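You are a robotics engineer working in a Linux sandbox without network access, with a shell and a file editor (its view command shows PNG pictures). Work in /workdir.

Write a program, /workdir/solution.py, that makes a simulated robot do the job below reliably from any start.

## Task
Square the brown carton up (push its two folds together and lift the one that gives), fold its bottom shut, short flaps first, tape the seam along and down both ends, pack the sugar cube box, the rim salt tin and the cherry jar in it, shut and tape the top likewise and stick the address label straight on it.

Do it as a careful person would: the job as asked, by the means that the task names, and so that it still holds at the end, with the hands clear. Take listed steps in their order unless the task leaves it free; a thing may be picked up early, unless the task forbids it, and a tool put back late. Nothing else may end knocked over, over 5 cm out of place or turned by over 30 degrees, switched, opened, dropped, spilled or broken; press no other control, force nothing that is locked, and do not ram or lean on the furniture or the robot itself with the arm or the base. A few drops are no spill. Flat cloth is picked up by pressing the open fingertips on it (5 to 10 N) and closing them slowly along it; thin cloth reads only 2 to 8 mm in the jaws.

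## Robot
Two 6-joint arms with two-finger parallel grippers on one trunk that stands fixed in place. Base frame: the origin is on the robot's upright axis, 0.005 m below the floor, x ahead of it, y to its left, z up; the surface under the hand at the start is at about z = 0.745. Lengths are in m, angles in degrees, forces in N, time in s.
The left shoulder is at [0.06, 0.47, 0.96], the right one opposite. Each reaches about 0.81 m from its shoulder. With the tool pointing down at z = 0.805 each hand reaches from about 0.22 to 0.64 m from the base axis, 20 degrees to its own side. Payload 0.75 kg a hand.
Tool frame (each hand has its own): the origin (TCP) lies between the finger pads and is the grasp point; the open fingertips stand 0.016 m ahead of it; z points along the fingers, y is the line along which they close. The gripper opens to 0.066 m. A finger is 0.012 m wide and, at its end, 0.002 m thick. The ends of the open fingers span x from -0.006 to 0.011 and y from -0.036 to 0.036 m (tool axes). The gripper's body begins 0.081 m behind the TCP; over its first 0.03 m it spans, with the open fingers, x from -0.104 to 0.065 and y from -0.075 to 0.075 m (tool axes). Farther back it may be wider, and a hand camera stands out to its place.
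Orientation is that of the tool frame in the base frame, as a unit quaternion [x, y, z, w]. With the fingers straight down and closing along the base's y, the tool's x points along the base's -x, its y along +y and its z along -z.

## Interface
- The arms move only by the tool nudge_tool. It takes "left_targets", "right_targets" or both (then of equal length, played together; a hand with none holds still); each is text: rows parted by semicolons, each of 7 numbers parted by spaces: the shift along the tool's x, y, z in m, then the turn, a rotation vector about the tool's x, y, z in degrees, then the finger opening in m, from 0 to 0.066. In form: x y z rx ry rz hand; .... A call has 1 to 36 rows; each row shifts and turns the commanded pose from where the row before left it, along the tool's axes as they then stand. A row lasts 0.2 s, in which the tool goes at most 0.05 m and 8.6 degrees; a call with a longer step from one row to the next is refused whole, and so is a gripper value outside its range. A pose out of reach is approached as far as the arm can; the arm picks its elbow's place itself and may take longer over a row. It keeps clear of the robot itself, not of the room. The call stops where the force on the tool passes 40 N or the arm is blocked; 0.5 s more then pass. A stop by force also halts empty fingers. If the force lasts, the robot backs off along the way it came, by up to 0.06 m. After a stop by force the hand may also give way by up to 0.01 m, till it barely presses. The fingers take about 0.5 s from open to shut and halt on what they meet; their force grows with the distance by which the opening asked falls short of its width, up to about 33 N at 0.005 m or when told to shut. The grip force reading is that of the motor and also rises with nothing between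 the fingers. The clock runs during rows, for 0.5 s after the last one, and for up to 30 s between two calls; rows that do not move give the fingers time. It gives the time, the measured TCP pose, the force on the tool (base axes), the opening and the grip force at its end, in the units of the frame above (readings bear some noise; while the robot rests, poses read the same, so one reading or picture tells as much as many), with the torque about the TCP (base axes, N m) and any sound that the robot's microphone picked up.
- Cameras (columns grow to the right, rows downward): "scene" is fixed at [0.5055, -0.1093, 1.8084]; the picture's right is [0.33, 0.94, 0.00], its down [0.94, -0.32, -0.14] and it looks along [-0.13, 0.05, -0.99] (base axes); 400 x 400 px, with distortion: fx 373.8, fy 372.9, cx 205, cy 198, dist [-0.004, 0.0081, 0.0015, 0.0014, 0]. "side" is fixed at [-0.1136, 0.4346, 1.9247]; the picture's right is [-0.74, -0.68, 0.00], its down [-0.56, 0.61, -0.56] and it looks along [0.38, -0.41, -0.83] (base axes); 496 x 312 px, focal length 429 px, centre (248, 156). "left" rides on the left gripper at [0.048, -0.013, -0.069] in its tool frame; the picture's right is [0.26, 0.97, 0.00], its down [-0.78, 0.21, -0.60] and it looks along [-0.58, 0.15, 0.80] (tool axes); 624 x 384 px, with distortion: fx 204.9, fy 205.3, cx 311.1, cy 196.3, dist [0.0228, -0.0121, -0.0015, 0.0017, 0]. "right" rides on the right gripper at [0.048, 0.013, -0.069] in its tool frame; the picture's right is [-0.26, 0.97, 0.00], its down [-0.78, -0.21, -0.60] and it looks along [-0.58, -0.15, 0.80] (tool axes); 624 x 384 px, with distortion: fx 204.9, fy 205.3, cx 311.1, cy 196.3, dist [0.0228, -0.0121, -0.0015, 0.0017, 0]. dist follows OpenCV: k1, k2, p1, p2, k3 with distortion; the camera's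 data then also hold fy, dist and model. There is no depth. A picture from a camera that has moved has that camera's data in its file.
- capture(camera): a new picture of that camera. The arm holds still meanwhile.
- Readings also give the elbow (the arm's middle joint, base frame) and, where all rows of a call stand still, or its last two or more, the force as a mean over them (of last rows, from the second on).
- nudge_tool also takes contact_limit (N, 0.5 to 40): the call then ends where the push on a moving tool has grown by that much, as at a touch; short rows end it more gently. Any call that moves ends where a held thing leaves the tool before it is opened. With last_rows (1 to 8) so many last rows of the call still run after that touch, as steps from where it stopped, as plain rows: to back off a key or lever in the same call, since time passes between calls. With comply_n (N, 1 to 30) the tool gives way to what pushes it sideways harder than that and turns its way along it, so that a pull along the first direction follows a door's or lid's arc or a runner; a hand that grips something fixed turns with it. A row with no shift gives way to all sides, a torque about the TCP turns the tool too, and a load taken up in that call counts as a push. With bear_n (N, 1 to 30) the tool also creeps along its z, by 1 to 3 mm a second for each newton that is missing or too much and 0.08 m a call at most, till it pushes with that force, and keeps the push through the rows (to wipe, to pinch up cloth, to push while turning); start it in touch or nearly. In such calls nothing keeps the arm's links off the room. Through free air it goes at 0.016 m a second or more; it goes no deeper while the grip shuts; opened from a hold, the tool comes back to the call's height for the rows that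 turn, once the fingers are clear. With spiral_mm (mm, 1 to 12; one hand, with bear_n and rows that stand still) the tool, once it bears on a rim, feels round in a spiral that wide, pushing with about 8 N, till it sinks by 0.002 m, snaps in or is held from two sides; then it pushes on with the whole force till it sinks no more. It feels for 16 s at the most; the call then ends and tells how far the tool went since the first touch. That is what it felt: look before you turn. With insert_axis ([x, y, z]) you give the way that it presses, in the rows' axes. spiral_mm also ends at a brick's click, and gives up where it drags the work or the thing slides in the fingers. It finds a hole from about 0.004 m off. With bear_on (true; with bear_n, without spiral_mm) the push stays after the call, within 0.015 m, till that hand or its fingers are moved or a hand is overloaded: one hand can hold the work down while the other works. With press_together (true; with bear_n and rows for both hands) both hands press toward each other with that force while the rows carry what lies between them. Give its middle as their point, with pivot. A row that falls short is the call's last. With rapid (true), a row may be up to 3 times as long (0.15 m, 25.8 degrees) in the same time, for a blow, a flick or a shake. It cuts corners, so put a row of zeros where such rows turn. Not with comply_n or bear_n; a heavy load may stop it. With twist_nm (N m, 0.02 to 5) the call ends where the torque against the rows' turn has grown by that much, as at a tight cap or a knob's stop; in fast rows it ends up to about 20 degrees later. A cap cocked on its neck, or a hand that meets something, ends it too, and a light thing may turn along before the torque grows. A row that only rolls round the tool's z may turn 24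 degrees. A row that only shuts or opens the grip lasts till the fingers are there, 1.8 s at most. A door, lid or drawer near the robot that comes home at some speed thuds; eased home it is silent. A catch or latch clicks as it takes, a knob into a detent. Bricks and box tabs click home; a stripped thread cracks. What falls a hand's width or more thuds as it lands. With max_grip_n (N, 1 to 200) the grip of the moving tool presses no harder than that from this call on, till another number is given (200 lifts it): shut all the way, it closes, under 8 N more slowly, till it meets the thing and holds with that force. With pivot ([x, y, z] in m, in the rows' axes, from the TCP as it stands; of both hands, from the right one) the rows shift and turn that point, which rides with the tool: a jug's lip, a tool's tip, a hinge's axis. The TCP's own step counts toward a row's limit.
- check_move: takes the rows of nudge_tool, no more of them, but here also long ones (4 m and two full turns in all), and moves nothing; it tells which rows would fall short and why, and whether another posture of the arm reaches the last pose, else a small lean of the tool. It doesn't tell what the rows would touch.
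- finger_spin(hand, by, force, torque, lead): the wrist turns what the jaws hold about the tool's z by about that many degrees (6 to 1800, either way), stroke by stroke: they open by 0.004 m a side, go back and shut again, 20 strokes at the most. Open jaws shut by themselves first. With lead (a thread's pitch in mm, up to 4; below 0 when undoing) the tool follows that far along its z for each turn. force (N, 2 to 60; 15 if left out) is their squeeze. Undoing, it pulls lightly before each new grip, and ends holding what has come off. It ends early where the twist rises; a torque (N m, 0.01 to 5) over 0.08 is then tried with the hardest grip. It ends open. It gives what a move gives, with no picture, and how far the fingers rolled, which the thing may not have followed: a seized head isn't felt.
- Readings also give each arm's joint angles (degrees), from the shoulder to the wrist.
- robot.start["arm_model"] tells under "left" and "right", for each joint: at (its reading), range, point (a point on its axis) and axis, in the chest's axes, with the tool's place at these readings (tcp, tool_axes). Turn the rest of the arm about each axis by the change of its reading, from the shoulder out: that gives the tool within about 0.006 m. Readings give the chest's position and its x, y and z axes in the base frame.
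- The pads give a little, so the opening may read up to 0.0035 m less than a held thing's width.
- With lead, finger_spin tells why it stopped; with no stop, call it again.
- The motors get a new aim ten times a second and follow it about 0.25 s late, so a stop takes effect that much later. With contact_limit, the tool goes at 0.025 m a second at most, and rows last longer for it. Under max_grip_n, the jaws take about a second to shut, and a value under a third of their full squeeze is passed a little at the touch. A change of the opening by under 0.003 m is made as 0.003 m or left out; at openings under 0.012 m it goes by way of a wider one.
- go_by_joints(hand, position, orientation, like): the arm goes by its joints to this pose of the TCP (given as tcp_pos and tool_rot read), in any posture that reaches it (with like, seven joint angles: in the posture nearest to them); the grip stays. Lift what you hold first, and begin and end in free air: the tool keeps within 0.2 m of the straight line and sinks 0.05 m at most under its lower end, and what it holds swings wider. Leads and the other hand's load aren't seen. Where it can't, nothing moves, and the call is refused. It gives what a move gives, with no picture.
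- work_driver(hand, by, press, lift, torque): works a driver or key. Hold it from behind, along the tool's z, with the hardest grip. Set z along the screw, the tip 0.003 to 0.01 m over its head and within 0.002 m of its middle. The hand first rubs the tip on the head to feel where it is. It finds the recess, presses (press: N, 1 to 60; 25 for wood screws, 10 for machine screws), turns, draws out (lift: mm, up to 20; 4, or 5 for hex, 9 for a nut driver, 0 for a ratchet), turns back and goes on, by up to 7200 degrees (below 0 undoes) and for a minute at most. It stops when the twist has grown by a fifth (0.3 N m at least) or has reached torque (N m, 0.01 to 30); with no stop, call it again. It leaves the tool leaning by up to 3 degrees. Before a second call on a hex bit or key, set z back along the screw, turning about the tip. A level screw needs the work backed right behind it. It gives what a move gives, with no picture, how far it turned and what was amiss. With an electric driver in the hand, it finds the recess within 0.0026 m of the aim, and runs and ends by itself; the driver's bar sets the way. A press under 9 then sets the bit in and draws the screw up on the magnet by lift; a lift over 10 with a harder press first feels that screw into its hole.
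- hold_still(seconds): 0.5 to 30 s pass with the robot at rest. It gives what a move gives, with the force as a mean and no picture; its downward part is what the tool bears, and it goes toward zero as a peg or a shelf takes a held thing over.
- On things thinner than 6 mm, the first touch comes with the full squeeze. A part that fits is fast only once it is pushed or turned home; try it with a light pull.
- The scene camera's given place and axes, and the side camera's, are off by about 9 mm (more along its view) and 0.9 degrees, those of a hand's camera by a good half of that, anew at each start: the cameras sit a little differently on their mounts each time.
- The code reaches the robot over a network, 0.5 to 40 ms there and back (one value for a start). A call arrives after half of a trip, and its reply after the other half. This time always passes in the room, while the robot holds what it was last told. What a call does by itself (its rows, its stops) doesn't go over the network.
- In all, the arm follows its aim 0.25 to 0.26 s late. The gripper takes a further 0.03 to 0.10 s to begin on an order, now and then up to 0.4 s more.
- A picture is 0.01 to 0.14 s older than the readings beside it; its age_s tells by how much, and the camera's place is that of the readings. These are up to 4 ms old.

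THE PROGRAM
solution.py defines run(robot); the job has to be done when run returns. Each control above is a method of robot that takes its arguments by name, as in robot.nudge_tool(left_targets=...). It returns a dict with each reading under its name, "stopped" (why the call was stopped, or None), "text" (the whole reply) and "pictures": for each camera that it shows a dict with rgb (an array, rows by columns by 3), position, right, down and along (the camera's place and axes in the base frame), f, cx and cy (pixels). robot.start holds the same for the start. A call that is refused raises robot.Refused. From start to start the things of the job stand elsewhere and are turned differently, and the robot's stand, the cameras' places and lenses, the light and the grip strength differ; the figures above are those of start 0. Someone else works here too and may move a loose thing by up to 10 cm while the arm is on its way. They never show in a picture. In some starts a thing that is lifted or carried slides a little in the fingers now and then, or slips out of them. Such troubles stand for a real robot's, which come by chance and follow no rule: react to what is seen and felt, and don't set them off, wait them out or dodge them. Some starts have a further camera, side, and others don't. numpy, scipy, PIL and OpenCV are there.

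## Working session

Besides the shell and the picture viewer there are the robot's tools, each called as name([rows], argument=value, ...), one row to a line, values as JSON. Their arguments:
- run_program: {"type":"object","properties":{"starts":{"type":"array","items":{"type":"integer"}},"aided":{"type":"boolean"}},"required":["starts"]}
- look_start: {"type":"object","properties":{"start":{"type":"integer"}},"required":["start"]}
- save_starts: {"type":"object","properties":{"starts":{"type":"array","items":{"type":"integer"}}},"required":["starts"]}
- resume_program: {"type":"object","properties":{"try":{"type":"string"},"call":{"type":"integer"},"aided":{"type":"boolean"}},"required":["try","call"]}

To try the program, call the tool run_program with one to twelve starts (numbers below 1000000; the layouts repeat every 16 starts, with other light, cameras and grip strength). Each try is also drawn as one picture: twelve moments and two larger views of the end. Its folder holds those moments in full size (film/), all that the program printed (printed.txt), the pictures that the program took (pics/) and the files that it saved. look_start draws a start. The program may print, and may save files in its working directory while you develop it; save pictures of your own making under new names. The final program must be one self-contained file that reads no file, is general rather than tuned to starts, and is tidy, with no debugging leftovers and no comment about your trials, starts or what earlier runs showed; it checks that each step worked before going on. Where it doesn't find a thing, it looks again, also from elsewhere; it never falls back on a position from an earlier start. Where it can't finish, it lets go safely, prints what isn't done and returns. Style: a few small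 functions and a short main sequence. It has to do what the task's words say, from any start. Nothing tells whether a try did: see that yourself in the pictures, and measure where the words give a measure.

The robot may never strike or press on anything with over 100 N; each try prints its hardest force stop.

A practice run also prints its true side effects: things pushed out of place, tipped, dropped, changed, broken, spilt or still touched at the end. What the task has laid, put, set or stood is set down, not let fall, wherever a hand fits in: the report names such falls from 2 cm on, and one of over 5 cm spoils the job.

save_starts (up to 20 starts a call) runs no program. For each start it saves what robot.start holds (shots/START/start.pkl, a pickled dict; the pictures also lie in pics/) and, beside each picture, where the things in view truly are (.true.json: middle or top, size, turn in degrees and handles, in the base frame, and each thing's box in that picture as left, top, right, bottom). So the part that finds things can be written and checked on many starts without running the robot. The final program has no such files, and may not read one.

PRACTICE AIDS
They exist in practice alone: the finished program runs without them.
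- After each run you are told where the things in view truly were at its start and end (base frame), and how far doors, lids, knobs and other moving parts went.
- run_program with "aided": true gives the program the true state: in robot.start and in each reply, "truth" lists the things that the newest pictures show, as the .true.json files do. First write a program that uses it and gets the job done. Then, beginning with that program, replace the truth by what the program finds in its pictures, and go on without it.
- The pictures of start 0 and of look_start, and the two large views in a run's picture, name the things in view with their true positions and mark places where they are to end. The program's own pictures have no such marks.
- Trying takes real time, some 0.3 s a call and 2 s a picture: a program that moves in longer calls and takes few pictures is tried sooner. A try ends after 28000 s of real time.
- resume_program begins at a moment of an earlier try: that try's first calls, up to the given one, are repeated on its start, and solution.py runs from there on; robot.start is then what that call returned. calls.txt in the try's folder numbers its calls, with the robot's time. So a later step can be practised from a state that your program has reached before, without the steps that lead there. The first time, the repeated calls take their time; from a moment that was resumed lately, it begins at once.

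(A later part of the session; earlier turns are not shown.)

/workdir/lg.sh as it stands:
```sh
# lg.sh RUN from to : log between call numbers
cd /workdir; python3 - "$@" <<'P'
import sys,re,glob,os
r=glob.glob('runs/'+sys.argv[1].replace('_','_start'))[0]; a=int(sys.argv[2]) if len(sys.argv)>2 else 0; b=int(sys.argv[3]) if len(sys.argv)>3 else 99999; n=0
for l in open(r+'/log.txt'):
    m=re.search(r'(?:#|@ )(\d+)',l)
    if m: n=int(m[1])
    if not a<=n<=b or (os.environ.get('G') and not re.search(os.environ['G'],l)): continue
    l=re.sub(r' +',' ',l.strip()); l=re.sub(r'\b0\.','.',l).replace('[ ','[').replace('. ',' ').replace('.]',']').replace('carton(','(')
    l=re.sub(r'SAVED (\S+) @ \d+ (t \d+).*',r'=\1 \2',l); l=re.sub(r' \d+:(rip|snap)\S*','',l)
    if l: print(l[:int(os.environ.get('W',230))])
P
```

View /workdir/tmp/a.png

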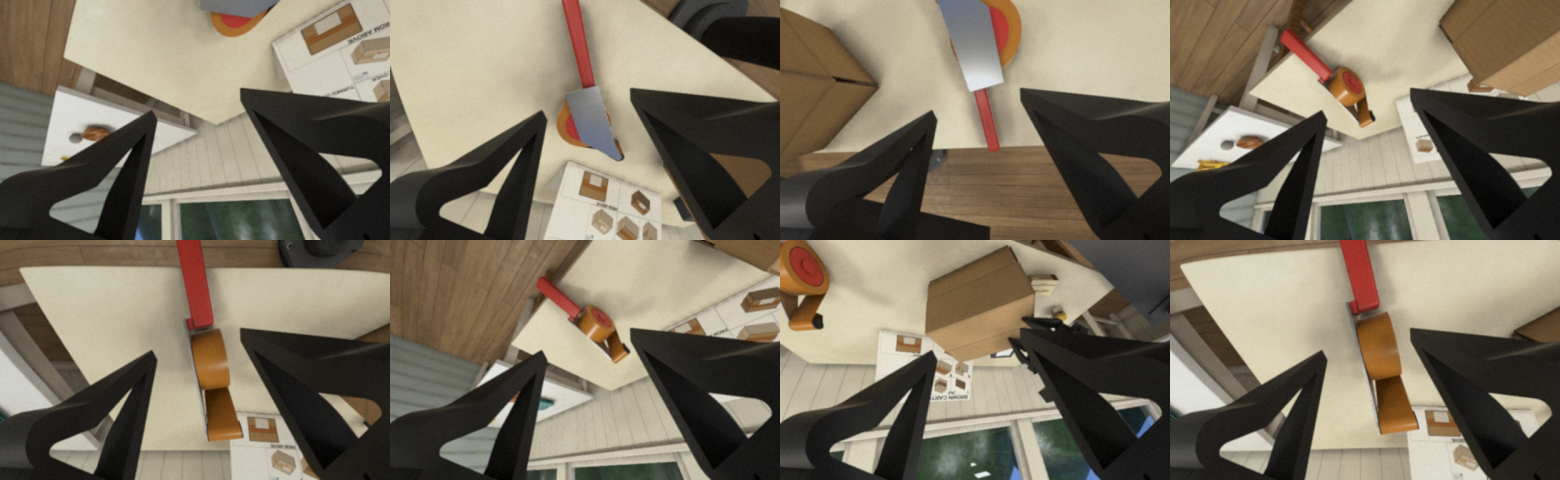

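```bash
cd /workdir && wc -l src/*.py && cat src/22_things.py && cat src/28_cell.py
```

```text
  429 src/10_core.py
  171 src/20_view.py
  151 src/22_things.py
   60 src/25_eyes.py
  182 src/28_cell.py
  105 src/30_plan.py
  252 src/40_carton.py
  189 src/45_flaps.py
  133 src/50_tape.py
  181 src/60_pack.py
   57 src/70_label.py
   47 src/90_main.py
 1957 total


# ---------------------------------------------------------------- the things of the job

LONG, WIDE, SHUT, UNFOLDED = 0.124, 0.089, 0.0585, 0.142
FLAT = np.array([(side * x, y, z) for side in (-1, 1) for x, y, z in (
    (0.141, 0.118, 0), (0.141, 0.118, 0.004), (0.137, 0.118, 0.007), (0.141, -0.052, 0.012),
    (0.141, -0.288, 0.013), (0.137, -0.288, 0.007), (0.141, -0.119, 0))])


class Thing:
    """Something on the table: its looks, the boxes that hold it, and its level pose once that is known."""

    def __init__(self, name, marks, boxes, pitch, yaws=ROUND):
        self.name, self.marks, self.boxes, self.pitch, self.yaws = name, marks, np.array(boxes), pitch, np.array(yaws)
        self.pose, self.round, self.tipped = None, yaws is ROUND, 0

    @cached_property
    def points(self):
        return np.vstack([grid(*(np.linspace(low, high, 2 + int((high - low) / 0.05)) for low, high in box.T))
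                          for box in self.boxes])

    def at(self, pose):
        """The same thing, imagined elsewhere."""
        other = copy.copy(self)
        other.pose = pose
        return other

    def grown(self):
        return Thing(self.name, None, self.boxes + [[-0.008], [0.008]], None).at(self.pose)

    def spot(self, views, near, reach, yaw=None):
        """How surely the thing is found within some reach of a point of the table, and near a yaw if one is given."""
        steps, yaws = span(reach, self.pitch), self.yaws if yaw is None or self.round else yaw + span(20, 10)
        pose, score = search(views, self.marks, near[2], near[0] + steps, near[1] + steps, yaws)
        if score > 0.3:
            self.pose = pose
        return score * (score > 0.3)


class Tippable(Thing):
    """A thing with looks and a shape for each number of quarter turns by which it may be found `tipped` over."""

    def __init__(self, *postures):
        vars(self).update(vars(postures[0]), postures=postures)

    def spot(self, views, near, reach, yaw=None):
        if yaw is not None:
            return super().spot(views, near, reach, yaw)
        best = 0
        for tipped, posture in enumerate(self.postures):
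            score = 0 if best > 0.6 and not self.tipped else posture.spot(views, near, reach)
            if score > best:
                best = score
                vars(self).update(vars(posture), points=posture.points, tipped=tipped)
        return best


class Carton(Thing):
    """The squared carton. In its own frame x runs along the seams and z toward the flaps that are next to shut;
    its ends lie `below` and `above` its middle, and it is rolled about x."""

    def __init__(self, pose, roll, below, above):
        self.roll, self.ends, self.skew = roll, (below, above), 0.0
        own = np.r_[grid((-LONG, LONG), (-0.084, 0.084), (0.004 - below, above - 0.004)),
                    grid((-0.119, 0.119), (-WIDE, WIDE), (-below, above))]
        self.stance = shift(z=-apply(turn(X, roll), own)[:, 2].min()) @ turn(X, roll)
        self.corners, self.shear = apply(self.stance, own), np.outer(own[:, 1], X)
        super().__init__("carton", None, [[self.corners.min(0), self.corners.max(0)]], None)
        self.pose = pose

    @property
    def frame(self):
        return self.pose @ self.stance


def cherry_jar():
    """The jar as it stands, and as it lies with its lid toward x."""
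    lid, glass = arc(0.0225, 0.026, 70)[:, ::-1] + 0.025 * Z, grid([-0.018, 0.012], [-0.013, 0.013], [0.028])
    standing = [(ring(0.008, 0.06), ring(0.042, 0.06), YELLOW, 0.5), (ring(0.016, 0.06), ring(0.034, 0.055), YELLOW, 0.5),
                (ring(0.0205, 0.06), ring(0.0275, 0.056), YELLOW, 0.5)]
    lying = [(lid, lid - 0.035 * X, YELLOW, 0.5), (glass * (1, 3.5, 1), glass, BRIGHT, 0.2),
             (lid - 0.002 * X, lid - 0.006 * X, YELLOW, 0.3),
             (*(grid([0.024, 0.028], [-y, y], [0.025]) for y in (0.019, 0.027)), YELLOW, 0.3),
             (*(grid(span(0.018, 0.012) - 0.006, [-y, y], [0.025]) for y in (0.027, 0.02)), BRIGHT, 0.2)]
    return Tippable(Thing("cherry jar", standing, [[(-0.025, -0.025, 0), (0.025, 0.025, 0.06)]], 0.008),
                    Thing("cherry jar", lying, [[(-0.03, -0.025, 0), (0.03, 0.025, 0.05)]], 0.008, range(0, 360, 24)))


def tape_gun():
    """The tape gun as it lies on its plate, stands on the rim of its roll, and lies on its hub."""
    def sides(points, y):
        return np.r_[points - y * Y, points + y * Y]

    def posture(marks, *boxes):
        return Thing("tape gun", marks, boxes, 0.015, range(-90, 91, 8))

    tip = shift(0.033, -0.019, 0.055) @ turn(Y, -22) @ turn(X, -90) @ shift(-0.033, -0.008, -0.029)
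    core, hub, roll, beyond = (ring(radius, 0.054, 0.036, 0.008) for radius in (0.018, 0.033, 0.042, 0.075))
    handle, ridge = line(-0.145, -0.04, -0.019, 0.045), apply(tip, line(-0.145, -0.04, -0.03, 0.029))
    rough, sharp = (sides(handle, 0), sides(handle, 0.035), RED, 0.35), (sides(handle, 0.007), sides(handle, 0.015), None, 0.4)
    rim = apply(tip, ring(0.05, 0.029, 0.036, 0.008)[10:15])
    bare_hub, bare_roll = hub[10:15] - 0.054 * Y, roll[10:15] - 0.054 * Y
    return Tippable(
        posture([(core, beyond, RED, 0.35), rough, (hub, roll, RED - YELLOW, 0.5), sharp],
                [(-0.154, -0.03, 0), (-0.02, -0.008, 0.045)], [(-0.022, -0.047, 0), (0.088, 0.063, 0.058)],
                [(0.07, -0.063, 0), (0.154, 0.01, 0.058)]),
        posture([(sides(ridge, 0), sides(ridge, 0.045), RED, 0.35), (sides(rim, 0), sides(rim + 0.027 * Y, 0.072), WARM, 0.5),
                 (np.r_[apply(tip, hub), ridge - 0.011 * Y], np.r_[apply(tip, roll), ridge - 0.022 * Y], RED - YELLOW, 0.4)],
                [(-0.155, -0.048, 0), (0.13, 0.01, 0.165)]),
        posture([(bare_roll, bare_roll + 0.05 * Y, WARM, 0.9), rough, (bare_hub, bare_roll, RED - YELLOW, 0.5), sharp],
                [(-0.154, -0.03, 0), (-0.04, -0.008, 0.045)], [(-0.04, -0.101, 0), (0.154, 0.025, 0.058)]))


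def known_things():
    rows = {0.225: (-0.14, -0.043, 0.055, 0.153), 0.135: (-0.143, -0.045, 0.055), 0.062: (-0.085, 0.103)}
    drawings = [(u, v, 0) for v, row in rows.items() for u in row]
    board = shift(-0.0965) @ turn(Y, -62) @ turn(Z, -90)
    text, seam = line(-0.027, 0.027, 0.0085, 0.034), line(-0.04, 0.04, -0.011, 0.034)
    things = {
        "flat": Thing("flat carton", [(*border(-0.142, 0.142, -0.29, 0.12, 0, gap), WARM, 0.25) for gap in (0.045, 0.02)],
                      [[(-0.142, -0.29, 0), (0.142, 0.12, 0.013)]], 0.02, range(-48, 49, 8)),
        "sugar": Thing("sugar cube box",
                       [(text, text + 0.011 * Y, RED, 0.12), (text, text - 0.011 * Y, RED, 0.12),
                        (seam + 0.007 * Y, seam, BRIGHT, 0.15), (seam - 0.008 * Y, seam, BRIGHT, 0.15),
                        (seam + 0.031 * Y, seam + 0.049 * Y, None, 0.12),
                        (*border(-0.045, 0.045, -0.025, 0.025, 0.034, 0.003), None, 0.15)],
                       [[(-0.045, -0.025, 0), (0.045, 0.025, 0.034)]], 0.007, range(0, 360, 15)),
        "tin": Thing("rim salt tin",
                     [(arc(0.027, 0.017, 50), arc(0.045, 0, 80), GREEN, 0.25),
                      (arc(0.027, 0.017, 50), arc(0.005, 0.034, 50), GREEN, 0.25),
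                      (arc(0.0265, 0.026, 65), arc(0.023, 0.034, 70), GREEN, 0.2),
                      (arc(0.026, 0.009, 65), arc(0.03, 0.001, 75), GREEN, 0.2),
                      (ring(0.024, 0.034), ring(0.029, 0.034), None, 0.2)],
                     [[(-0.027, -0.027, 0), (0.027, 0.027, 0.034)]], 0.008),
        "jar": cherry_jar(),
        "feeder": Thing("label feeder",
                        [(grid([-0.005, 0.02, 0.04], [-0.027, 0.027], [0.075]),
                          grid([-0.005, 0.02, 0.04], [-0.049, 0.049], [0.075]), BRIGHT, 0.8),
                         (grid([0.04], [-0.027, 0, 0.027], [0.075]), grid([0.071], [-0.045, 0, 0.045], [0.075]),
                          BRIGHT, 0.8),
                         (*border(-0.057, 0.057, -0.038, 0.038, 0.075, 0.003), BRIGHT, 0.7)],
                        [[(-0.033, -0.06, 0), (0.085, 0.06, 0.075)], [(-0.057, -0.038, 0.07), (0, 0.038, 0.075)]], 0.01,
                        range(-90, 91, 10)),
        "gun": tape_gun(),
        "leaflet": Thing("leaflet", [(apply(board, drawings), apply(board @ shift(*off), drawings), WARM, 0.3)
                                     for off in ((-0.045, 0.04), (0.045, -0.045), (0.05, 0.03), (-0.05, -0.035))],
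                         [[(-0.0965 + 0.0235 * i, -0.21, 0), (0.0965, 0.21, 0.0442 * (i + 1))] for i in range(6)], 0.02,
                         range(-40, 41, 8))}
    things["flat"].corners, things["flat"].shear = FLAT, 0 * FLAT
    return things


class Cell(Rig):
    """The robot with its cameras and what it knows of its table."""

    def __init__(self, robot):
        super().__init__(robot)
        self.cameras = {arm: Camera(arm.side if arm else "scene", robot.start, arm) for arm in (*self.arms, None)}
        self.things = known_things()
        self.carton = self.things.pop("flat")
        self.table = self.gun_home = self.views = None
        self.daring = 0.0

    def besides(self, *things):
        return [thing for thing in (self.carton, *self.things.values()) if thing not in things]

    def leave(self, room):
        """Tells a rehearsal of a margin."""

    def fill(self, points, radii=0.0):
        """Tells a rehearsal that something will pass through these points."""

    def avoid(self, arm, thing):
        """Tells a rehearsal that a hand should now be clear of a thing which it touches at other times."""

    def stand(self, points):
        """Tells a rehearsal that these points need the table under them."""

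    def holds(self, arm, low, high, name):
        require(low < arm.width < high, "the hand does not hold the " + name)

    def put_back(self, arm):
        """Sets a hand's load down where it was taken."""
        path = arm.climb(arm.taken, arm.fk(arm.taken)[2, 3] + 0.105)
        if apart(arm.aim, arm.fk(arm.taken))[0] > 0.12:
            self.descend({arm: path[-1]})
        self.swing({arm: arm.taken}, 0.6)
        arm.load = NO_LOAD
        self.jaws(arm, min(arm.width + 0.024, OPEN))
        self.play({arm: path})

    def let_go(self, *arms):
        """Frees hands after a step that went wrong, as far as they can move."""
        for arm in arms:
            arm.push = np.zeros(3)
            with contextlib.suppress(Failed):
                if arm.load is not NO_LOAD and not arm.lost_load:
                    self.put_back(arm)
                arm.load = NO_LOAD
                self.jaws(arm, max(arm.grip, 0.02))
                self.move({arm: [shift(z=0.01) @ arm.aim @ shift(z=-0.03)]})
            with contextlib.suppress(Failed):
                self.park(arm)

    def feel(self, steps, count, give, free=np.inf):
        """Moves hands on by small steps until they lag by `give` more than in free air. Gives their lag in free air."""
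        def lag():
            return sum(arm.lag @ unit(step) for arm, step in steps.items())

        for _ in range(count):
            if lag() > free + give:
                return free
            self.move({arm: [shift(*step) @ arm.aim] for arm, step in steps.items()})
            free = min(free, lag())
        raise Failed("the fingers met nothing")

    def touch_table(self, arm):
        """Corrects an arm's height by touching the table."""
        lever = np.linalg.norm((arm.aim[:3, 3] - arm.shoulder)[:2])
        self.feel({arm: -0.004 * lever * Z}, 20, 0.001 + 0.015 * lever ** 2)
        corners = apply(arm.pose, grid((-0.006, 0.006), (-arm.grip / 2, arm.grip / 2), [0.016]))
        error = corners[:, 2].min() - self.carton.pose[2, 3]
        require(error < 0.006, "the fingers do not get down to the table")
        arm.shoulder, arm.sent, arm.goal = arm.shoulder - error * Z, shift(z=-error) @ arm.sent, arm.reading

    def look(self, *arms):
        self.wait()
        return [self.cameras[arm].look(self.robot) for arm in arms]

    def watch(self, arms, point, distance, swerve=0):
        """Turns empty hands toward a point from some distance."""
        self.rise(*arms)
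        for arm in arms:
            arm.grip = OPEN
        self.enter({arm: [viewpoint(arm, point, distance, swerve)] for arm in arms})

    def find(self, thing, views, near, reach, arms):
        """Finds a thing in several views, and looks again from elsewhere while they do not show it."""
        swerves = [-25, 25, 0]
        while not (len(views) > 1 and thing.spot(views, near, reach)):
            require(swerves, "the %s is not to be seen" % thing.name)
            self.watch(arms, near, 0.36, swerves.pop())
            views += self.look(*arms, None)

    def confirm(self, arm, thing):
        """Takes a last look at a thing under the hand. Fails, after finding it anew, if it has been moved."""
        before, views = thing.pose, self.look(arm)
        seen = thing.spot(views, before[:3, 3], 0.06, yaw_of(before))
        if not seen or np.any(np.greater(apart(before, thing.pose), (0.018, 16))):
            self.find(thing, views, before[:3, 3], 0.2, [arm])
            raise Failed("the %s has been moved" % thing.name)

    def locate(self, *shapes, arms=None):
        """Finds the carton near where it should be, in the first of these shapes unless another fits clearly better."""
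        arms, views = arms or self.arms, []
        for swerve in (0, 25, -25):
            self.watch(arms, apply(shapes[0].pose, 0.06 * Z), 0.37, swerve)
            views += self.look(*arms, None)
            fits = [fit_carton(views, shape) for shape in shapes]
            best = np.argmax([hits * (0.87 if i else 1) for i, (*_, hits) in enumerate(fits)])
            if fits[best][2] > 25 * len(views):
                self.carton, self.views = shapes[best], views
                self.carton.pose, self.carton.skew, _ = fits[best]
                return self.carton
        raise Failed("the carton is not to be seen")

    def shows(self, marks):
        """Whether the carton had these marks on it when it was last located."""
        (x, y, z), steps = self.carton.frame[:3, 3], span(0.008, 0.004)
        return search(self.views, marks, z, x + steps, y + steps, [yaw_of(self.carton.pose)])[1] > 0.4


def viewpoint(arm, point, distance, swerve):
    """A pose within easy reach in which the hand points at a point."""
    bearing = np.degrees(np.arctan2(*(point - arm.shoulder)[1::-1])) + swerve
    for dip in (62, 52, 72, 44, 82, 36, 92):
        pose = tool(point, bearing, dip) @ shift(0.12 * distance, 0, -distance)
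        if any(arm.leeway([q]) > 0.01 and (arm.chain(q)[1][3] - arm.shoulder) @ heading(bearing) > 0.1
               for q in arm.postures(pose)):
            break
    return pose


def fit_carton(views, carton):
    """The carton's pose and skew in degrees as the views show it, and how many points of its outline agree."""
    poses = around(carton.pose, span(0.12, 0.015), span(0.12, 0.015), span(28, 7))
    corners, scores = np.array([apply(pose, carton.corners) for pose in poses]), np.zeros(len(poses))
    for view in views:
        mixes, _, normals = outline(view, corners[0])
        pixels = view.project(mixes @ corners)
        distances = np.linalg.norm(mixes @ corners[0] - view.pose[:3, 3], axis=1)
        for gap in (0.008, 0.02):
            step = normals * gap * view.camera.focal / distances[:, None]
            inner, outer = (sample(view.figure, pixels + side * step) for side in (-1, 1))
            scores += np.nansum(inner - outer, 1) + np.nansum(np.minimum(inner - 0.7, 0), 1)
    rough = poses[np.argmax(scores)]

    def body(numbers):
        x, y, yaw, skew = numbers
        return apply(rough @ place(x, y, 0, yaw), carton.corners + np.radians(skew) * carton.shear)

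    (x, y, yaw, skew), hits = fit_edges(views, body, np.array([0.02, 0.02, 8, 5]), (14, 8, 5, 4))
    return rough @ place(x, y, 0, yaw), skew, hits


def find_table(views, things):
    """An outline around the things that keeps well inside the table, which is paler than card and than the floor."""
    middles = np.array([thing.pose[:3, 3] for thing in things])
    xs, ys = (np.arange(row.min() - reach, row.max() + reach, 0.01) for row, reach in zip(middles.T, (0.25, 0.14)))
    spots = grid(xs, ys, middles[:1, 2]).reshape(len(xs), len(ys), 3)
    tones = np.array([sample(view.tone, view.project(spots)) - view.camera.card for view in views])
    brown, pale = tones @ WARM > -0.2, (tones @ WARM < -0.2) & (tones @ BRIGHT > 0)
    inside = cv2.erode((pale.sum(0) > 2 * brown.sum(0) + 1).astype(np.uint8), np.ones((5, 5))) > 0
    return cv2.convexHull(np.r_[spots[inside], middles][:, :2].astype(np.float32))


def survey(cell):
    """Looks over the whole table, calibrates the robot and finds everything."""
    for arm in cell.arms:
        cell.resync(arm)
    cell.rise(*cell.arms)
    views = []
    for i, pair in enumerate(SURVEY):
        cell.swing({arm: arm.postures(tool(view[:3], *view[3:]))[0] for arm, view in zip(cell.arms, pair)})
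        views += cell.look(*cell.arms, *[None] * (i % 6 == 1))
    flat = cell.carton
    cell.find(flat, views, np.array([0.38, -0.16, 0.74]), 0.24, cell.arms)
    flat.pose = calibrate(views, flat.pose)
    for name, thing in cell.things.items():
        x, y = {"gun": (0.45, -0.58), "leaflet": (0.7, -0.25)}.get(name, (0.45, 0.18))
        cell.find(thing, views, np.array([x, y, flat.pose[2, 3]]), 0.32, [cell.left if y > 0 else cell.right])
    cell.table, cell.gun_home = find_table(views, cell.besides()), cell.things["gun"].pose
```

```bash
cd /workdir && cat src/50_tape.py
```

```text
# ---------------------------------------------------------------- the tape gun

GUN_GRASP = tips([-0.033, -0.019, 0.012], 0, 56, 180)
GUN_PADS, GUN_HUB = (-0.033, 0, 0.012), ring(0.038, 0.053, 0.036, 0.008, 100)
GUN_BALLS = np.array([(0.01, 0, 0.029, 0), (-0.14, -0.019, 0.029, 0.018), (-0.1, -0.019, 0.029, 0.018),
                      (0.11, -0.025, 0.029, 0.028), (0.14, -0.051, 0.012, 0.013), (0.14, -0.051, 0.046, 0.013),
                      *((*point, 0.031) for point in ring(0.027, 0.029, 0.033, 0.008, 6))])
TAPED = [(line(-0.11, 0.11, 0, SHUT), line(-0.11, 0.11, y, SHUT), WARM, 0.25) for y in (-0.05, 0.05)]
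ROLLER, ON_WALL, ON_TOP = shift(0.14, -0.051, 0.029), LONG + 0.0125, SHUT + 0.012
SHOVES = (90, 0), (90, 180), (60, 180)


def shove_gun(rig, gun, end, dip, roll, lean=0, edge=0.0):
    """Slides the tape gun over the table by its handle, and leans it over an edge that lies so far to its left."""
    right, grasp = rig.right, tips([-0.052 - 0.008 * gun.tipped, -0.019, 0.018], 0, dip, roll)

    def route():
        poses = [between(gun.pose, end, share) @ turn(X, share * lean, edge * Y) for share in (0.25, 0.5, 0.75, 1)]
        return [pose @ grasp for pose in (*poses, poses[-1] @ shift(z=0.06), shift(z=0.09) @ poses[-1] @ shift(z=0.06))]

    rig.stand(apply(end, [(0.033, 0.008, 0), (-0.04, 0.008, 0)]))
    right.grip = opening = OPEN if gun.tipped else 0.05
    rig.enter({right: [shift(z=0.15) @ gun.pose @ grasp, gun.pose @ grasp, *route()]})
    rig.confirm(right, gun)
    rig.move({right: [gun.pose @ shift(z=0.05) @ grasp, gun.pose @ grasp]})
    rig.jaws(right, 0)
    rig.holds(right, 0.015, 0.038, gun.name)
    rig.move({right: route()[:4]}, step=0.008, degrees=2)
    rig.jaws(right, opening)
    rig.move({right: route()[4:]}, step=0.015)


def topplings(gun):
    """The options of shove_gun that lean a tipped tape gun so far that it settles a quarter turn on."""
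    lean, edge = ((48, -0.048), (80, -0.101))[gun.tipped - 1]
    return [(gun, gun.pose @ shift(y=0.07), dip, roll, lean, edge) for dip, roll in SHOVES]


def hold_gun(arm, seat):
    """Notes that a hand holds the tape gun at a pose in the tool's frame."""
    arm.held, arm.load = seat, (0.42, np.c_[apply(seat, GUN_BALLS[:, :3]), GUN_BALLS[:, 3]])


def check_gun(rig):
    """Measures how the tape gun has slid and swung in the fingers, by the outline of its roll's red hub."""
    right = rig.right
    rig.holds(right, 0.015, 0.028, "tape gun")
    for view in rig.look(right):
        view.figure = np.clip((view.tone - view.camera.card) @ RED / 0.5, 0, 1.1)
        fits = []
        for rough in (-10, 0, 10, 20):
            def seat(numbers):
                return inverse(GUN_GRASP) @ shift(*numbers[:3]) @ turn(Y, rough + numbers[3], GUN_PADS)

            numbers, hits = fit_edges([view], lambda trial: apply(right.pose @ seat(trial), GUN_HUB),
                                      np.array([0.01, 0.004, 0.01, 10]), (36, 24, 14, 8, 5, 4))
            fits.append((hits, np.hypot(numbers[0] / 2, numbers[2]), seat(numbers * (1, 0, 1, 1))))
        hits, slid, seat = max(fits, key=lambda fit: fit[0])
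        require(hits > 14 and slid < 0.012, "the tape gun has slipped in the fingers")
        hold_gun(right, seat)


def take_gun(rig, gun):
    """Lifts the tape gun by its handle, close to the roll."""
    right = rig.right
    right.grip = 0.045
    rig.enter({right: [gun.pose @ shift(-0.03, 0, 0.15) @ GUN_GRASP, gun.pose @ GUN_GRASP]})
    rig.confirm(right, gun)
    rig.move({right: [gun.pose @ shift(z=0.07) @ GUN_GRASP, gun.pose @ GUN_GRASP]})
    rig.settle(right)
    rig.jaws(right, 0)
    rig.holds(right, 0.015, 0.028, gun.name)
    right.cargo, right.taken = gun, right.q
    hold_gun(right, inverse(GUN_GRASP))
    rig.move({right: [gun.pose @ shift(z=0.09) @ GUN_GRASP]}, step=0.008)
    check_gun(rig)


def return_gun(cell):
    gun = cell.things["gun"]
    cell.find(gun, [], gun.pose[:3, 3], 0.1, [cell.right])
    put_right(cell, gun, shove_gun, topplings, [cell.right])
    if np.any(np.greater(apart(gun.pose, cell.gun_home), (0.025, 12))):
        perform(cell, remove, removals(gun, cell.gun_home), cell.besides(gun))
        gun.pose = cell.gun_home
        cell.confirm(cell.right, gun)


def roller_at(frame, seat, x, z, angle, push_x=0.0, push_z=0.0):
    """The hand's pose that has the gun's roller at (x, z) of the carton with its handle at an angle from the way it goes,
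    allowing for how the grip gives under the roller's push."""
    handle = -heading(0, angle)
    roller = shift(x, 0, z)
    roller[:3, :3] = np.column_stack([-handle, np.cross(Y, handle), -Y])
    hand, push = roller @ inverse(seat @ ROLLER), np.array([push_x, 0, push_z])
    pads = apply(hand, (0, 0, 0.012))
    torque = np.cross(roller[:3, 3] - pads, push) @ hand[:3, 0]
    return frame @ shift(*0.002 * push) @ turn(hand[:3, 0], 20 * torque, pads) @ hand


def run_tape(rig, frame, angle, aside):
    """Rolls tape up the far end wall, along the seam and down the near one, and cuts it. The left hand holds the carton."""
    left, right = rig.arms
    low = max(0.015, ROBOT_BASE[1][2] - 0.031 - frame[2, 3])
    onto = [(0.16, 0.12, 100), (0.155, 0.012, angle), (ON_WALL, 0.012, angle)]
    up = [(ON_WALL, 0.012, angle, -4.5), (ON_WALL, 0.048, angle, -4.5), (ON_WALL, ON_TOP, angle - 8, -3),
          (0.095, ON_TOP, 84, 0, -6), (0.06, ON_TOP, 80, 0, -6)]
    along = [(-0.122, ON_TOP, 80, 0, -6), (-0.122, ON_TOP, 78), (-0.13, ON_TOP, 45), (-0.141, 0.064, 25),
             (-0.142, 0.04, 22), (-ON_WALL, 0.04, 22, 4.5), (-ON_WALL, low, 22, 4.5)]
    cut = [(-0.142, low, 40), (-0.15, 0, 65), (-0.165, -0.015, 75)]

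    def route(stages):
        return [roller_at(frame, right.held, *stage) for stage in stages]

    rig.enter({right: route(onto + up + along + cut)})
    check_gun(rig)
    rig.move({right: route(onto)})
    rig.leave(0.1 * (right.goal[2] - PUSHING_ELBOW))
    rig.bear(left, 18)
    rig.move({right: route(up)}, step=0.005, degrees=2.5)
    rig.bear(left, 0)
    holds = [frame @ tips([x, 0.066, 0.06], -35, 32, -30) for x in (-0.03, -0.05, -0.07)]
    left.grip, beside = 0.0, next((hold for hold in holds if left.postures(hold @ shift(z=0.006))), holds[-1])
    rig.move({left: [shift(z=0.025) @ left.aim, shift(z=0.02) @ beside, beside]})
    rig.bear(left, 22)
    rig.move({right: route(along)}, step=0.005, degrees=2.5)
    away = frame @ shift(*-0.075 * heading(-aside)) @ inverse(frame) @ route(cut)[-1]
    rig.move({right: [*route(cut), away]}, step=0.006, degrees=3)
    rig.move({right: [shift(z=0.06) @ away, *route([(-0.17, 0.11, 75), (0.05, 0.12, 80)])]}, step=0.015)
    rig.bear(left, 0)
    rig.move({left: [shift(z=0.03) @ beside @ shift(z=-0.03)]})
```

```bash
cd /workdir && cat src/60_pack.py && cat src/90_main.py && cat src/30_plan.py
```

```text
# ---------------------------------------------------------------- the goods

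SLOTS = {"sugar": (0.001, [(0, 76), (180, 76)]),
         "tin": (-0.081, [(0, 115), (180, 53)]),
         "jar": (0.082, [(180, 115), (0, 53)])}


def grasp_of(good, yaw, dip):
    return tips(0.017 * heading(yaw, dip) * (1, 1, 0) + (good.boxes[0, 1, 2] / 2 - 0.007) * Z, yaw, dip)


def bearings(good):
    """The directions from which a good fits between the fingers."""
    return range(0, 360, 30 if good.round else 180)


def reach_good(rig, arm, good, yaw, dip, hold, route, opening=OPEN):
    """Looks at a good from close by, in a posture that suits a route, and goes on to a hold on it."""
    arm.grip = OPEN
    rig.park(rig.arms[arm is rig.left])
    above = tips(0.12 * Z - 0.04 * heading(yaw), yaw, np.clip(dip, 56, 90))
    rig.enter({arm: [good.pose @ above, good.pose @ hold, *route]})
    rig.confirm(arm, good)
    arm.grip = opening
    rig.move({arm: [good.pose @ hold @ shift(z=-0.055), good.pose @ hold]})


def drag_good(rig, good, end, side, yaw, dip):
    """Slides a good over the table under the fingertips."""
    arm, (reach, _, height) = rig.arms[side], good.boxes[0, 1]
    poses, hold = [between(good.pose, end, share) for share in (0.25, 0.5, 0.75, 1)], tips(height * Z, yaw, dip)
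    rig.fill(np.vstack([apply(pose, good.points) for pose in poses]))
    route = [pose @ hold for pose in poses]
    reach_good(rig, arm, good, yaw, dip, hold, route, 2 * reach - 0.03)
    rig.bear(arm, 6)
    rig.move({arm: route}, step=0.007, degrees=3)
    rig.bear(arm, 0)
    rig.move({arm: [shift(z=0.07) @ arm.aim]}, step=0.015)


def move_good(rig, good, end, side, yaw, dip, height=0.085):
    """Picks a good up, carries it at some height and sets it down."""
    arm, grasp, (length, width, _) = rig.arms[side], grasp_of(good, yaw, dip), 2 * good.boxes[0, 1]
    rig.stand([end[:3, 3]])

    def route():
        inward = 0.2 * (height - 0.085) * unit((arm.shoulder - good.pose[:3, 3]) * (1, 1, 0))
        poses = shift(z=0.085) @ good.pose, shift(*inward + height * Z) @ good.pose, shift(z=height) @ end, end
        return [pose @ grasp for pose in poses]

    reach_good(rig, arm, good, yaw, dip, grasp, route())
    rig.settle(arm)
    rig.jaws(arm, width - 0.014, 14)
    arm.cargo, arm.taken = good, arm.q
    centres = grid(np.array([0, -0.5, 0.5]) * (length - width), [0], [0.025])
    arm.load = 0.1, np.c_[apply(inverse(grasp), centres), [0.02] * 3]
    for pose in route():
        rig.holds(arm, width - 0.008, width + 0.006, good.name)
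        rig.move({arm: [pose]}, step=0.012, degrees=4)
    arm.load = NO_LOAD
    rig.jaws(arm, width + 0.01)
    rig.move({arm: [shift(z=height) @ arm.aim]}, step=0.015)


def remove(rig, motion, *option):
    motion(rig, *option)


def removals(thing, end):
    """The motions, each with its option, that might take a loose thing to another place on the table."""
    if thing.name == "tape gun":
        return [(shove_gun, thing, end, dip, roll) for dip, roll in SHOVES]
    turns, end = (0, -40, 40) if thing.round else (0, 180), alike(end, thing.pose)
    lifts = [(move_good, thing, end @ turn(Z, by), side, yaw, dip)
             for dip, yaw, side, by in itertools.product((90, 75, 62), bearings(thing), (0, 1), turns)]
    return lifts + [(drag_good, thing, end, side, yaw + 90, dip)
                    for dip, yaw, side in itertools.product((90, 83), bearings(thing), (0, 1))]


def move_away(cell, thing, near, check, least=-0.004):
    """Moves a loose thing to the place nearest to a pose at which it passes a rehearsed check.

    A good is kept within the left hand's reach if that can be done."""
    def move_it_away(rig, end):
        if thing.name != "tape gun":
            rig.leave(max(0.67 - np.hypot(*(end[:2, 3] - cell.left.shoulder[:2])), least + 0.001))
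        rig.fill(apply(end, thing.points))
        rig.stand([end[:3, 3]])
        check(rig, thing.at(end))
        rig.also(remove, removals(thing, end))

    ends = around(near, span(0.21, 0.03), span(0.12, 0.03), [0] if thing.round else span(30 + 30 * thing.tipped, 30))
    end, = choose(cell, move_it_away, zip(ends), cell.besides(thing), least)
    _, _, turned, *_ = perform(cell, remove, removals(thing, end), cell.besides(thing), least)
    thing.pose = end if thing.round else turned
    for arm in cell.arms:
        if not arm.push.any():
            cell.park(arm)


def free(cell, thing, motion, options):
    """Slides a loose thing to where a motion can take it, unless it can as it lies."""
    if not possible(cell, motion, options(thing), cell.besides(thing), 0.003):
        move_away(cell, thing, thing.pose, lambda rig, moved: rig.also(motion, options(moved)))


def make_room(cell, motion, options):
    """Chooses an option for a motion of the carton. If all are cramped, loose things are moved out of the way."""
    options, loose = list(options), [cell.things[name] for name in ("gun", *SLOTS) if name in cell.things]
    option = possible(cell, motion, options, cell.besides(cell.carton), 0.003)
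    while not option:
        option = choose(cell, motion, options, cell.besides(cell.carton, *loose))
        least = min(0.005, rehearse(cell, motion, [option], [])[1] - 0.002)
        try:
            for thing in loose:
                if not possible(cell, motion, [option], [thing], least):
                    move_away(cell, thing, thing.pose,
                              lambda rig, moved: rehearse(cell, motion, [option], [moved.grown()], least))
        except Cramped:
            loose.remove(thing)
            option = None
    return option


def put_right(cell, thing, motion, options, arms):
    """Brings a thing that has tipped over back the right way up."""
    while before := thing.tipped:
        free(cell, thing, motion, options)
        perform(cell, motion, options(thing), cell.besides(thing))
        cell.find(thing, [], thing.pose[:3, 3], 0.15, arms)
        require(thing.tipped < before, "the %s has tipped over" % thing.name)


def raisings(jar):
    """The options of move_good that set a fallen jar upright."""
    return [(jar, jar.pose @ place(0, 0, 0.031, by) @ turn(Y, -90) @ shift(z=-0.025), side, yaw, dip)
            for by, side, (yaw, dip) in itertools.product((0, 40, -40, 80, -80), (0, 1), ((180, 38), (0, 130)))]


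def pack(cell, name, least):
    """Puts a good in its place on the carton's floor."""
    carton, good, (x, leanings) = cell.carton, cell.things[name], SLOTS[name]
    walls = Thing("walls", None, [np.sort(np.array(box) * (side, side, 1), 0) for side in (-1, 1) for box in (
        [(0.122, -WIDE, 0), (LONG, WIDE, 0.196)], [(-LONG, 0.087, 0), (LONG, WIDE, 0.2)])], None).at(carton.pose)
    things = [*cell.besides(good, carton), walls]

    def ways(good):
        return [(good, carton.pose @ place(x, 0, 0.009, facing - yaw), side, yaw, dip, 0.23)
                for (facing, dip), side, yaw in itertools.product(leanings, (1, 0), bearings(good))]

    put_right(cell, good, move_good, raisings, cell.arms)
    if not possible(cell, move_good, ways(good), things, least):
        handy = place(0.3, 0.03, good.pose[2, 3], 0 if good.round else 90)
        move_away(cell, good, handy, lambda rig, moved: rig.also(move_good, ways(moved), things), least)
    perform(cell, move_good, ways(good), things)
    del cell.things[name]
    cell.locate(carton)


def pack_one(cell):
    """Packs the next good that can be got at. If none can, the carton is slid aside, and then the good itself."""
    def lifts(good):
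        return itertools.product([good], [good.pose], (0, 1), bearings(good), (90, 75, 62))

    def stand_aside(rig, carton):
        require(carton.pose[1, 3] < -0.235, "the carton is near the goods")

    def outside(good):
        return np.any(np.abs((inverse(cell.carton.pose) @ good.pose)[:2, 3]) > (LONG, WIDE))

    names = [name for name in SLOTS if name in cell.things and outside(cell.things[name])]
    for (stage, least), name in itertools.product(enumerate((0.004, 0.004, 0.001, -0.004)), names):
        with contextlib.suppress(Cramped):
            if stage == 1:
                bring_carton(cell, ACROSS, stand_aside)
            if stage > 1:
                free(cell, cell.things[name], move_good, lifts)
            return pack(cell, name, least)
    require(not names, "there is no room to take a good")


# ---------------------------------------------------------------- the job

JOB = [("square the carton up", square_up),
       ("fold its bottom shut", stand_on_end, crease, place_for_taping, shut),
       ("tape the bottom", tape),
       ("pack the goods", turn_upright, pack_one, pack_one, pack_one),
       ("fold the top shut", crease, place_for_taping, shut),
       ("tape the top", tape),
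       ("stick the label on", label),
       ("put the tape gun back", return_gun)]


def recover(cell, arms):
    """Lets go after a mishap, and looks for whatever has slipped out of a hand and for the carton."""
    losses = {arm: np.r_[arm.pose[:2, 3], arm.cargo.pose[2, 3]] for arm in arms if arm.lost_load}
    cell.let_go(*arms)
    require(all(arm.load is NO_LOAD for arm in arms), "a hand cannot set its load down")
    for arm, below in losses.items():
        cell.find(arm.cargo, [], below, 0.2, arms)
    cell.locate(cell.carton, arms=arms)


def attempt(cell, step):
    """Tries a step up to five times, letting go and looking again in between. If room was short, it makes do with less."""
    cell.daring = 0.0
    for _ in range(4):
        try:
            return step(cell)
        except Failed as trouble:
            cell.daring += 0.002 * isinstance(trouble, Cramped)
        recover(cell, [cell.right] if step is tape else cell.arms[::-1])
    step(cell)


def run(robot):
    cell, remaining = Cell(robot), list(JOB)
    try:
        survey(cell)
        while remaining:
            for step in remaining[0][1:]:
                attempt(cell, step)
            remaining.pop(0)
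    except (Failed, robot.Refused) as trouble:
        print("Stopped because %s. Not done: %s." % (trouble, ", ".join(words for words, *_ in remaining)))
    cell.let_go(cell.right, cell.left)


# ---------------------------------------------------------------- planning

AMPLE = 0.015
ROBOT_BASE = [(-0.3, -0.8, 0.78), (0.186, 0.8, 0.846)]


class Rehearsal(Rig):
    """Goes through motions in thought and keeps the least room that they leave. Fails where that gets too small."""

    def __init__(self, cell, things, least):
        self.arms = self.left, self.right = [copy.copy(arm) for arm in cell.arms]
        self.cell, self.things, self.least, self.room = cell, things, least, AMPLE
        solids = [(np.eye(4), np.array(ROBOT_BASE))] + [(thing.pose, box) for thing in things for box in thing.boxes]
        self.frames = np.array([inverse(pose @ shift(*box.mean(0))) for pose, box in solids])
        self.halves = np.array([np.diff(box, axis=0) / 2 for _, box in solids])

    def leave(self, room):
        self.room = min(self.room, room + self.cell.daring)
        require(self.room > self.least, "there is no room")

    def also(self, motion, options, things=None):
        """Counts the room that a separate motion has at best."""
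        self.leave(rehearse(self.cell, motion, options, self.things if things is None else things, self.least)[1])

    def fill(self, points, radii=0.0):
        out = np.abs(points @ self.frames[:, :3, :3].transpose(0, 2, 1) + self.frames[:, None, :3, 3]) - self.halves
        self.leave(np.min(np.linalg.norm(np.maximum(out, 0), axis=2) + np.minimum(out.max(2), 0) - radii))

    def avoid(self, arm, thing):
        other, balls = Rehearsal(self.cell, [thing], self.least), arm.balls(arm.q)
        other.fill(balls[:, :3], balls[:, 3])
        self.leave(other.room)

    def stand(self, points):
        self.leave(min(cv2.pointPolygonTest(self.cell.table, (x, y), True) for x, y, _ in points) - 0.005)

    def look(self, *arms):
        return []

    def confirm(self, arm, thing):
        pass

    def holds(self, arm, low, high, name):
        pass

    def feel(self, steps, count, give, free=None):
        self.move({arm: [shift(*count / 3 * step) @ arm.aim] for arm, step in steps.items()})

    def touch_table(self, arm):
        self.stand([arm.aim[:3, 3]])
        self.move({arm: [shift(z=-0.012) @ arm.aim]})

    def trace(self, routes, step, degrees):
        paths = super().trace(routes, 0.03, 12)
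        self.leave(min(arm.leeway([arm.q, *path]) for arm, path in paths.items()))
        return paths

    def play(self, paths, **options):
        for arm, path in paths.items():
            balls = np.vstack([arm.balls(q) for q in path])
            self.fill(balls[:, :3], balls[:, 3])
            self.jump(arm, path[-1])
        left, right = (arm.balls(arm.q) for arm in self.arms)
        self.leave(0.005 + np.min(np.linalg.norm(left[:, None, :3] - right[:, :3], axis=2) - left[:, 3:] - right[:, 3]))

    def jump(self, arm, q):
        arm.goal = arm.reading = q - arm.offset
        return True

    def swing(self, goals, degrees=None):
        super().swing(goals, 15)


def rehearse(cell, motion, options, things, least=-0.004):
    """The best option for a motion among some things, and the room it leaves. The less room, the more are tried."""
    best = None
    for i, option in enumerate(options):
        rehearsal = Rehearsal(cell, things, least)
        with contextlib.suppress(Failed):
            motion(rehearsal, *option)
            best, least = (option, rehearsal.room), rehearsal.room + 0.001
        if best and least >= 0.8 * AMPLE * 0.99 ** i:
            break
    if not best:
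        raise Cramped("there is no room to " + motion.__name__.replace("_", " "))
    return best


def possible(cell, motion, options, things, least):
    try:
        return rehearse(cell, motion, options, things, least)[0]
    except Failed:
        return None


def choose(cell, motion, options, things, least=-0.004):
    return rehearse(cell, motion, options, things, least)[0]


def perform(cell, motion, options, things, least=-0.004):
    option = choose(cell, motion, options, things, least)
    motion(cell, *option)
    return option
```

```bash
cd /workdir && ls -d runs/146* 2>/dev/null || ls -d */146* ; sh lg.sh 146_277 440 480 | cut -c1-200 | head -60
```

```text
runs/146_start277
#452 LOC (.399 -.178 -44) moved (-.000 .000 -0) skew -3 hits [141] err [-1 -6 -3] yaw -.0 roll 0 tilt .0 th 92 fl 89 89 90 90 | 0 ? 1 0
?room_to_tape 0s [(.399 -.178 -44) 118 0] room 15; ?shove_gun 0s [gun(.463 -.586 22) (.436 -.522 22) 90 0 48 -.048] room 15; plan shove_gun 0s room 15 [gun(.463 -.586 22) (.436 -.522 22) 90 0 48 -.048
spot gun .63 (.480 -.586 19) [48 27] -5
#465 nudge_tool None heard: thud
#470 LOC (.399 -.178 -44) moved (.000 .000 0) skew -3 hits [137] err [-1 -6 -3] yaw -.1 roll 0 tilt -.0 th 92 fl 89 89 90 90 | 0 ? 1 0 465:thud
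?room_to_tape 0s [(.399 -.178 -44) 118 0] room 15; ?shove_gun 0s [gun(.480 -.586 19) (.458 -.520 19) 90 0 48 -.048] room 15; plan shove_gun 0s room 15 [gun(.480 -.586 19) (.458 -.520 19) 90 0 48 -.048
spot gun .27 NO
spot gun .30 NO
spot gun .27 NO
spot gun .56 (.375 -.492 47) [-23 28] 5
```

```bash
cd /workdir && W=260 sh lg.sh 146_277 369 560 | grep -v "^#.*LOC" | sed 's/?room_to_tape[^;]*; //; s/?shove_gun[^;]*; //' | cut -c1-170 | head -70; sed -n '455,470p' runs/146_start277/calls.txt | cut -c1-160; ls runs/146_start277/pics | tail -60 | tr '\n' ' '
```

```text
=rec376 t 590
plan move_it_away 0s room 15 [(.467 -.522 20)]
plan remove 0s room 15 [shove_gun gun(.467 -.522 50) (.467 -.522 20) 90 0]
spot gun .92 (.466 -.521 49) [-24 27] -0
plan shove_gun 0s room 15 [gun(.467 -.522 20) (.443 -.456 20) 60 180 80 -.101]
spot gun .92 (.467 -.523 21) [-10 33] 0
spot gun .38 (.437 -.584 20) [-16 22] -9
spot gun .61 (.434 -.594 26) [-19 12] -3
spot gun .36 (.328 -.631 64) [-125 -25] 35
plan shove_gun 0s room 15 [gun(.434 -.594 26) (.403 -.532 26) 90 0 48 -.048]
spot gun .70 (.452 -.597 18) [20 16] -6
spot gun .27 NO
spot gun .62 (.460 -.587 23) [28 26] -1
spot gun .34 (.405 -.550 50) [-27 63] 26
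plan shove_gun 0s room 15 [gun(.460 -.587 23) (.433 -.522 23) 90 0 48 -.048]
spot gun .64 (.481 -.586 19) [49 27] -5
spot gun .27 NO
spot gun .59 (.463 -.586 22) [31 27] -2
spot gun .30 (.447 -.528 54) [15 85] 30
plan shove_gun 0s room 15 [gun(.463 -.586 22) (.436 -.522 22) 90 0 48 -.048]
spot gun .63 (.480 -.586 19) [48 27] -5
#465 nudge_tool None heard: thud
plan shove_gun 0s room 15 [gun(.480 -.586 19) (.458 -.520 19) 90 0 48 -.048]
spot gun .27 NO
spot gun .30 NO
spot gun .27 NO
spot gun .56 (.375 -.492 47) [-23 28] 5
plan move_it_away 0s room 6 [(.405 -.402 47)]
plan remove 0s room 15 [shove_gun gun(.375 -.492 47) (.405 -.402 47) 90 0]
spot gun .89 (.376 -.491 43) [-22 29] 1
plan shove_gun 0s room 6 [gun(.405 -.402 47) (.354 -.355 47) 60 180 80 -.101]
spot gun .90 (.403 -.403 47) [-24 26] 2
spot gun .41 (.411 -.498 48) [-14 -16] -11
spot gun .78 (.405 -.484 58) [-20 -2] -1
spot gun .44 (.333 -.543 77) [-92 -61] 18
plan move_it_away 0s room 14 [(.435 -.484 58)]
plan remove 0s room 15 [shove_gun gun(.405 -.484 58) (.435 -.484 58) 90 0]
spot gun .71 (.424 -.473 53) [7 23] -6
spot gun .37 (.414 -.495 48) [-3 1] -11
spot gun .73 (.405 -.483 59) [-12 13] -0
spot gun .36 (.333 -.543 76) [-84 -47] 17
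FAILED the tape gun has been moved ['g', 'attempt', 'tape', 'put_right', 'free', 'move_away', 'perform', 'remove', 'shove_gun', 'confirm']
#536 err [-1 -6 -3] yaw -.2 roll 0 tilt -.0 th 92 fl 90 90 90 90 | 0 ? 1 0
=fail t 854
455 724.4 s nudge_tool
456 725.5 s hold_still
457 725.5 s capture
458 729.7 s nudge_tool
459 731.0 s nudge_tool
460 732.2 s nudge_tool
461 733.9 s nudge_tool
462 736.9 s nudge_tool
463 738.4 s nudge_tool
464 739.1 s nudge_tool
465 740.0 s nudge_tool
466 742.2 s nudge_tool
467 743.3 s nudge_tool
468 744.4 s hold_still
469 744.4 s capture
470 744.4 s capture
427_right.json 427_right.png 440_right.json 440_right.png 453_right.json 453_right.png 454_scene.json 454_scene.png 459_right.json 459_right.png 465_right.json 465_right.png 466_scene.json 466_scene.png 476_right.json 476_right.png 477_scene.json 477_scene.png 482_right.json 482_right.png 488_right.json 488_right.png 489_scene.json 489_scene.png 499_right.json 499_right.png 500_scene.json 500_scene.png 505_right.json 505_right.png 517_right.json 517_right.png 518_scene.json 518_scene.png 523_right.json 523_right.png 529_right.json 529_right.png 530_scene.json 530_scene.png 540_right.json 540_right.png 541_scene.json 541_scene.png 546_right.json 546_right.png 558_right.json 558_right.png 571_right.json 571_right.png 572_scene.json 572_scene.png 577_right.json 577_right.png 583_right.json 583_right.png 584_scene.json 584_scene.png 585_side.json 585_side.png 
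```

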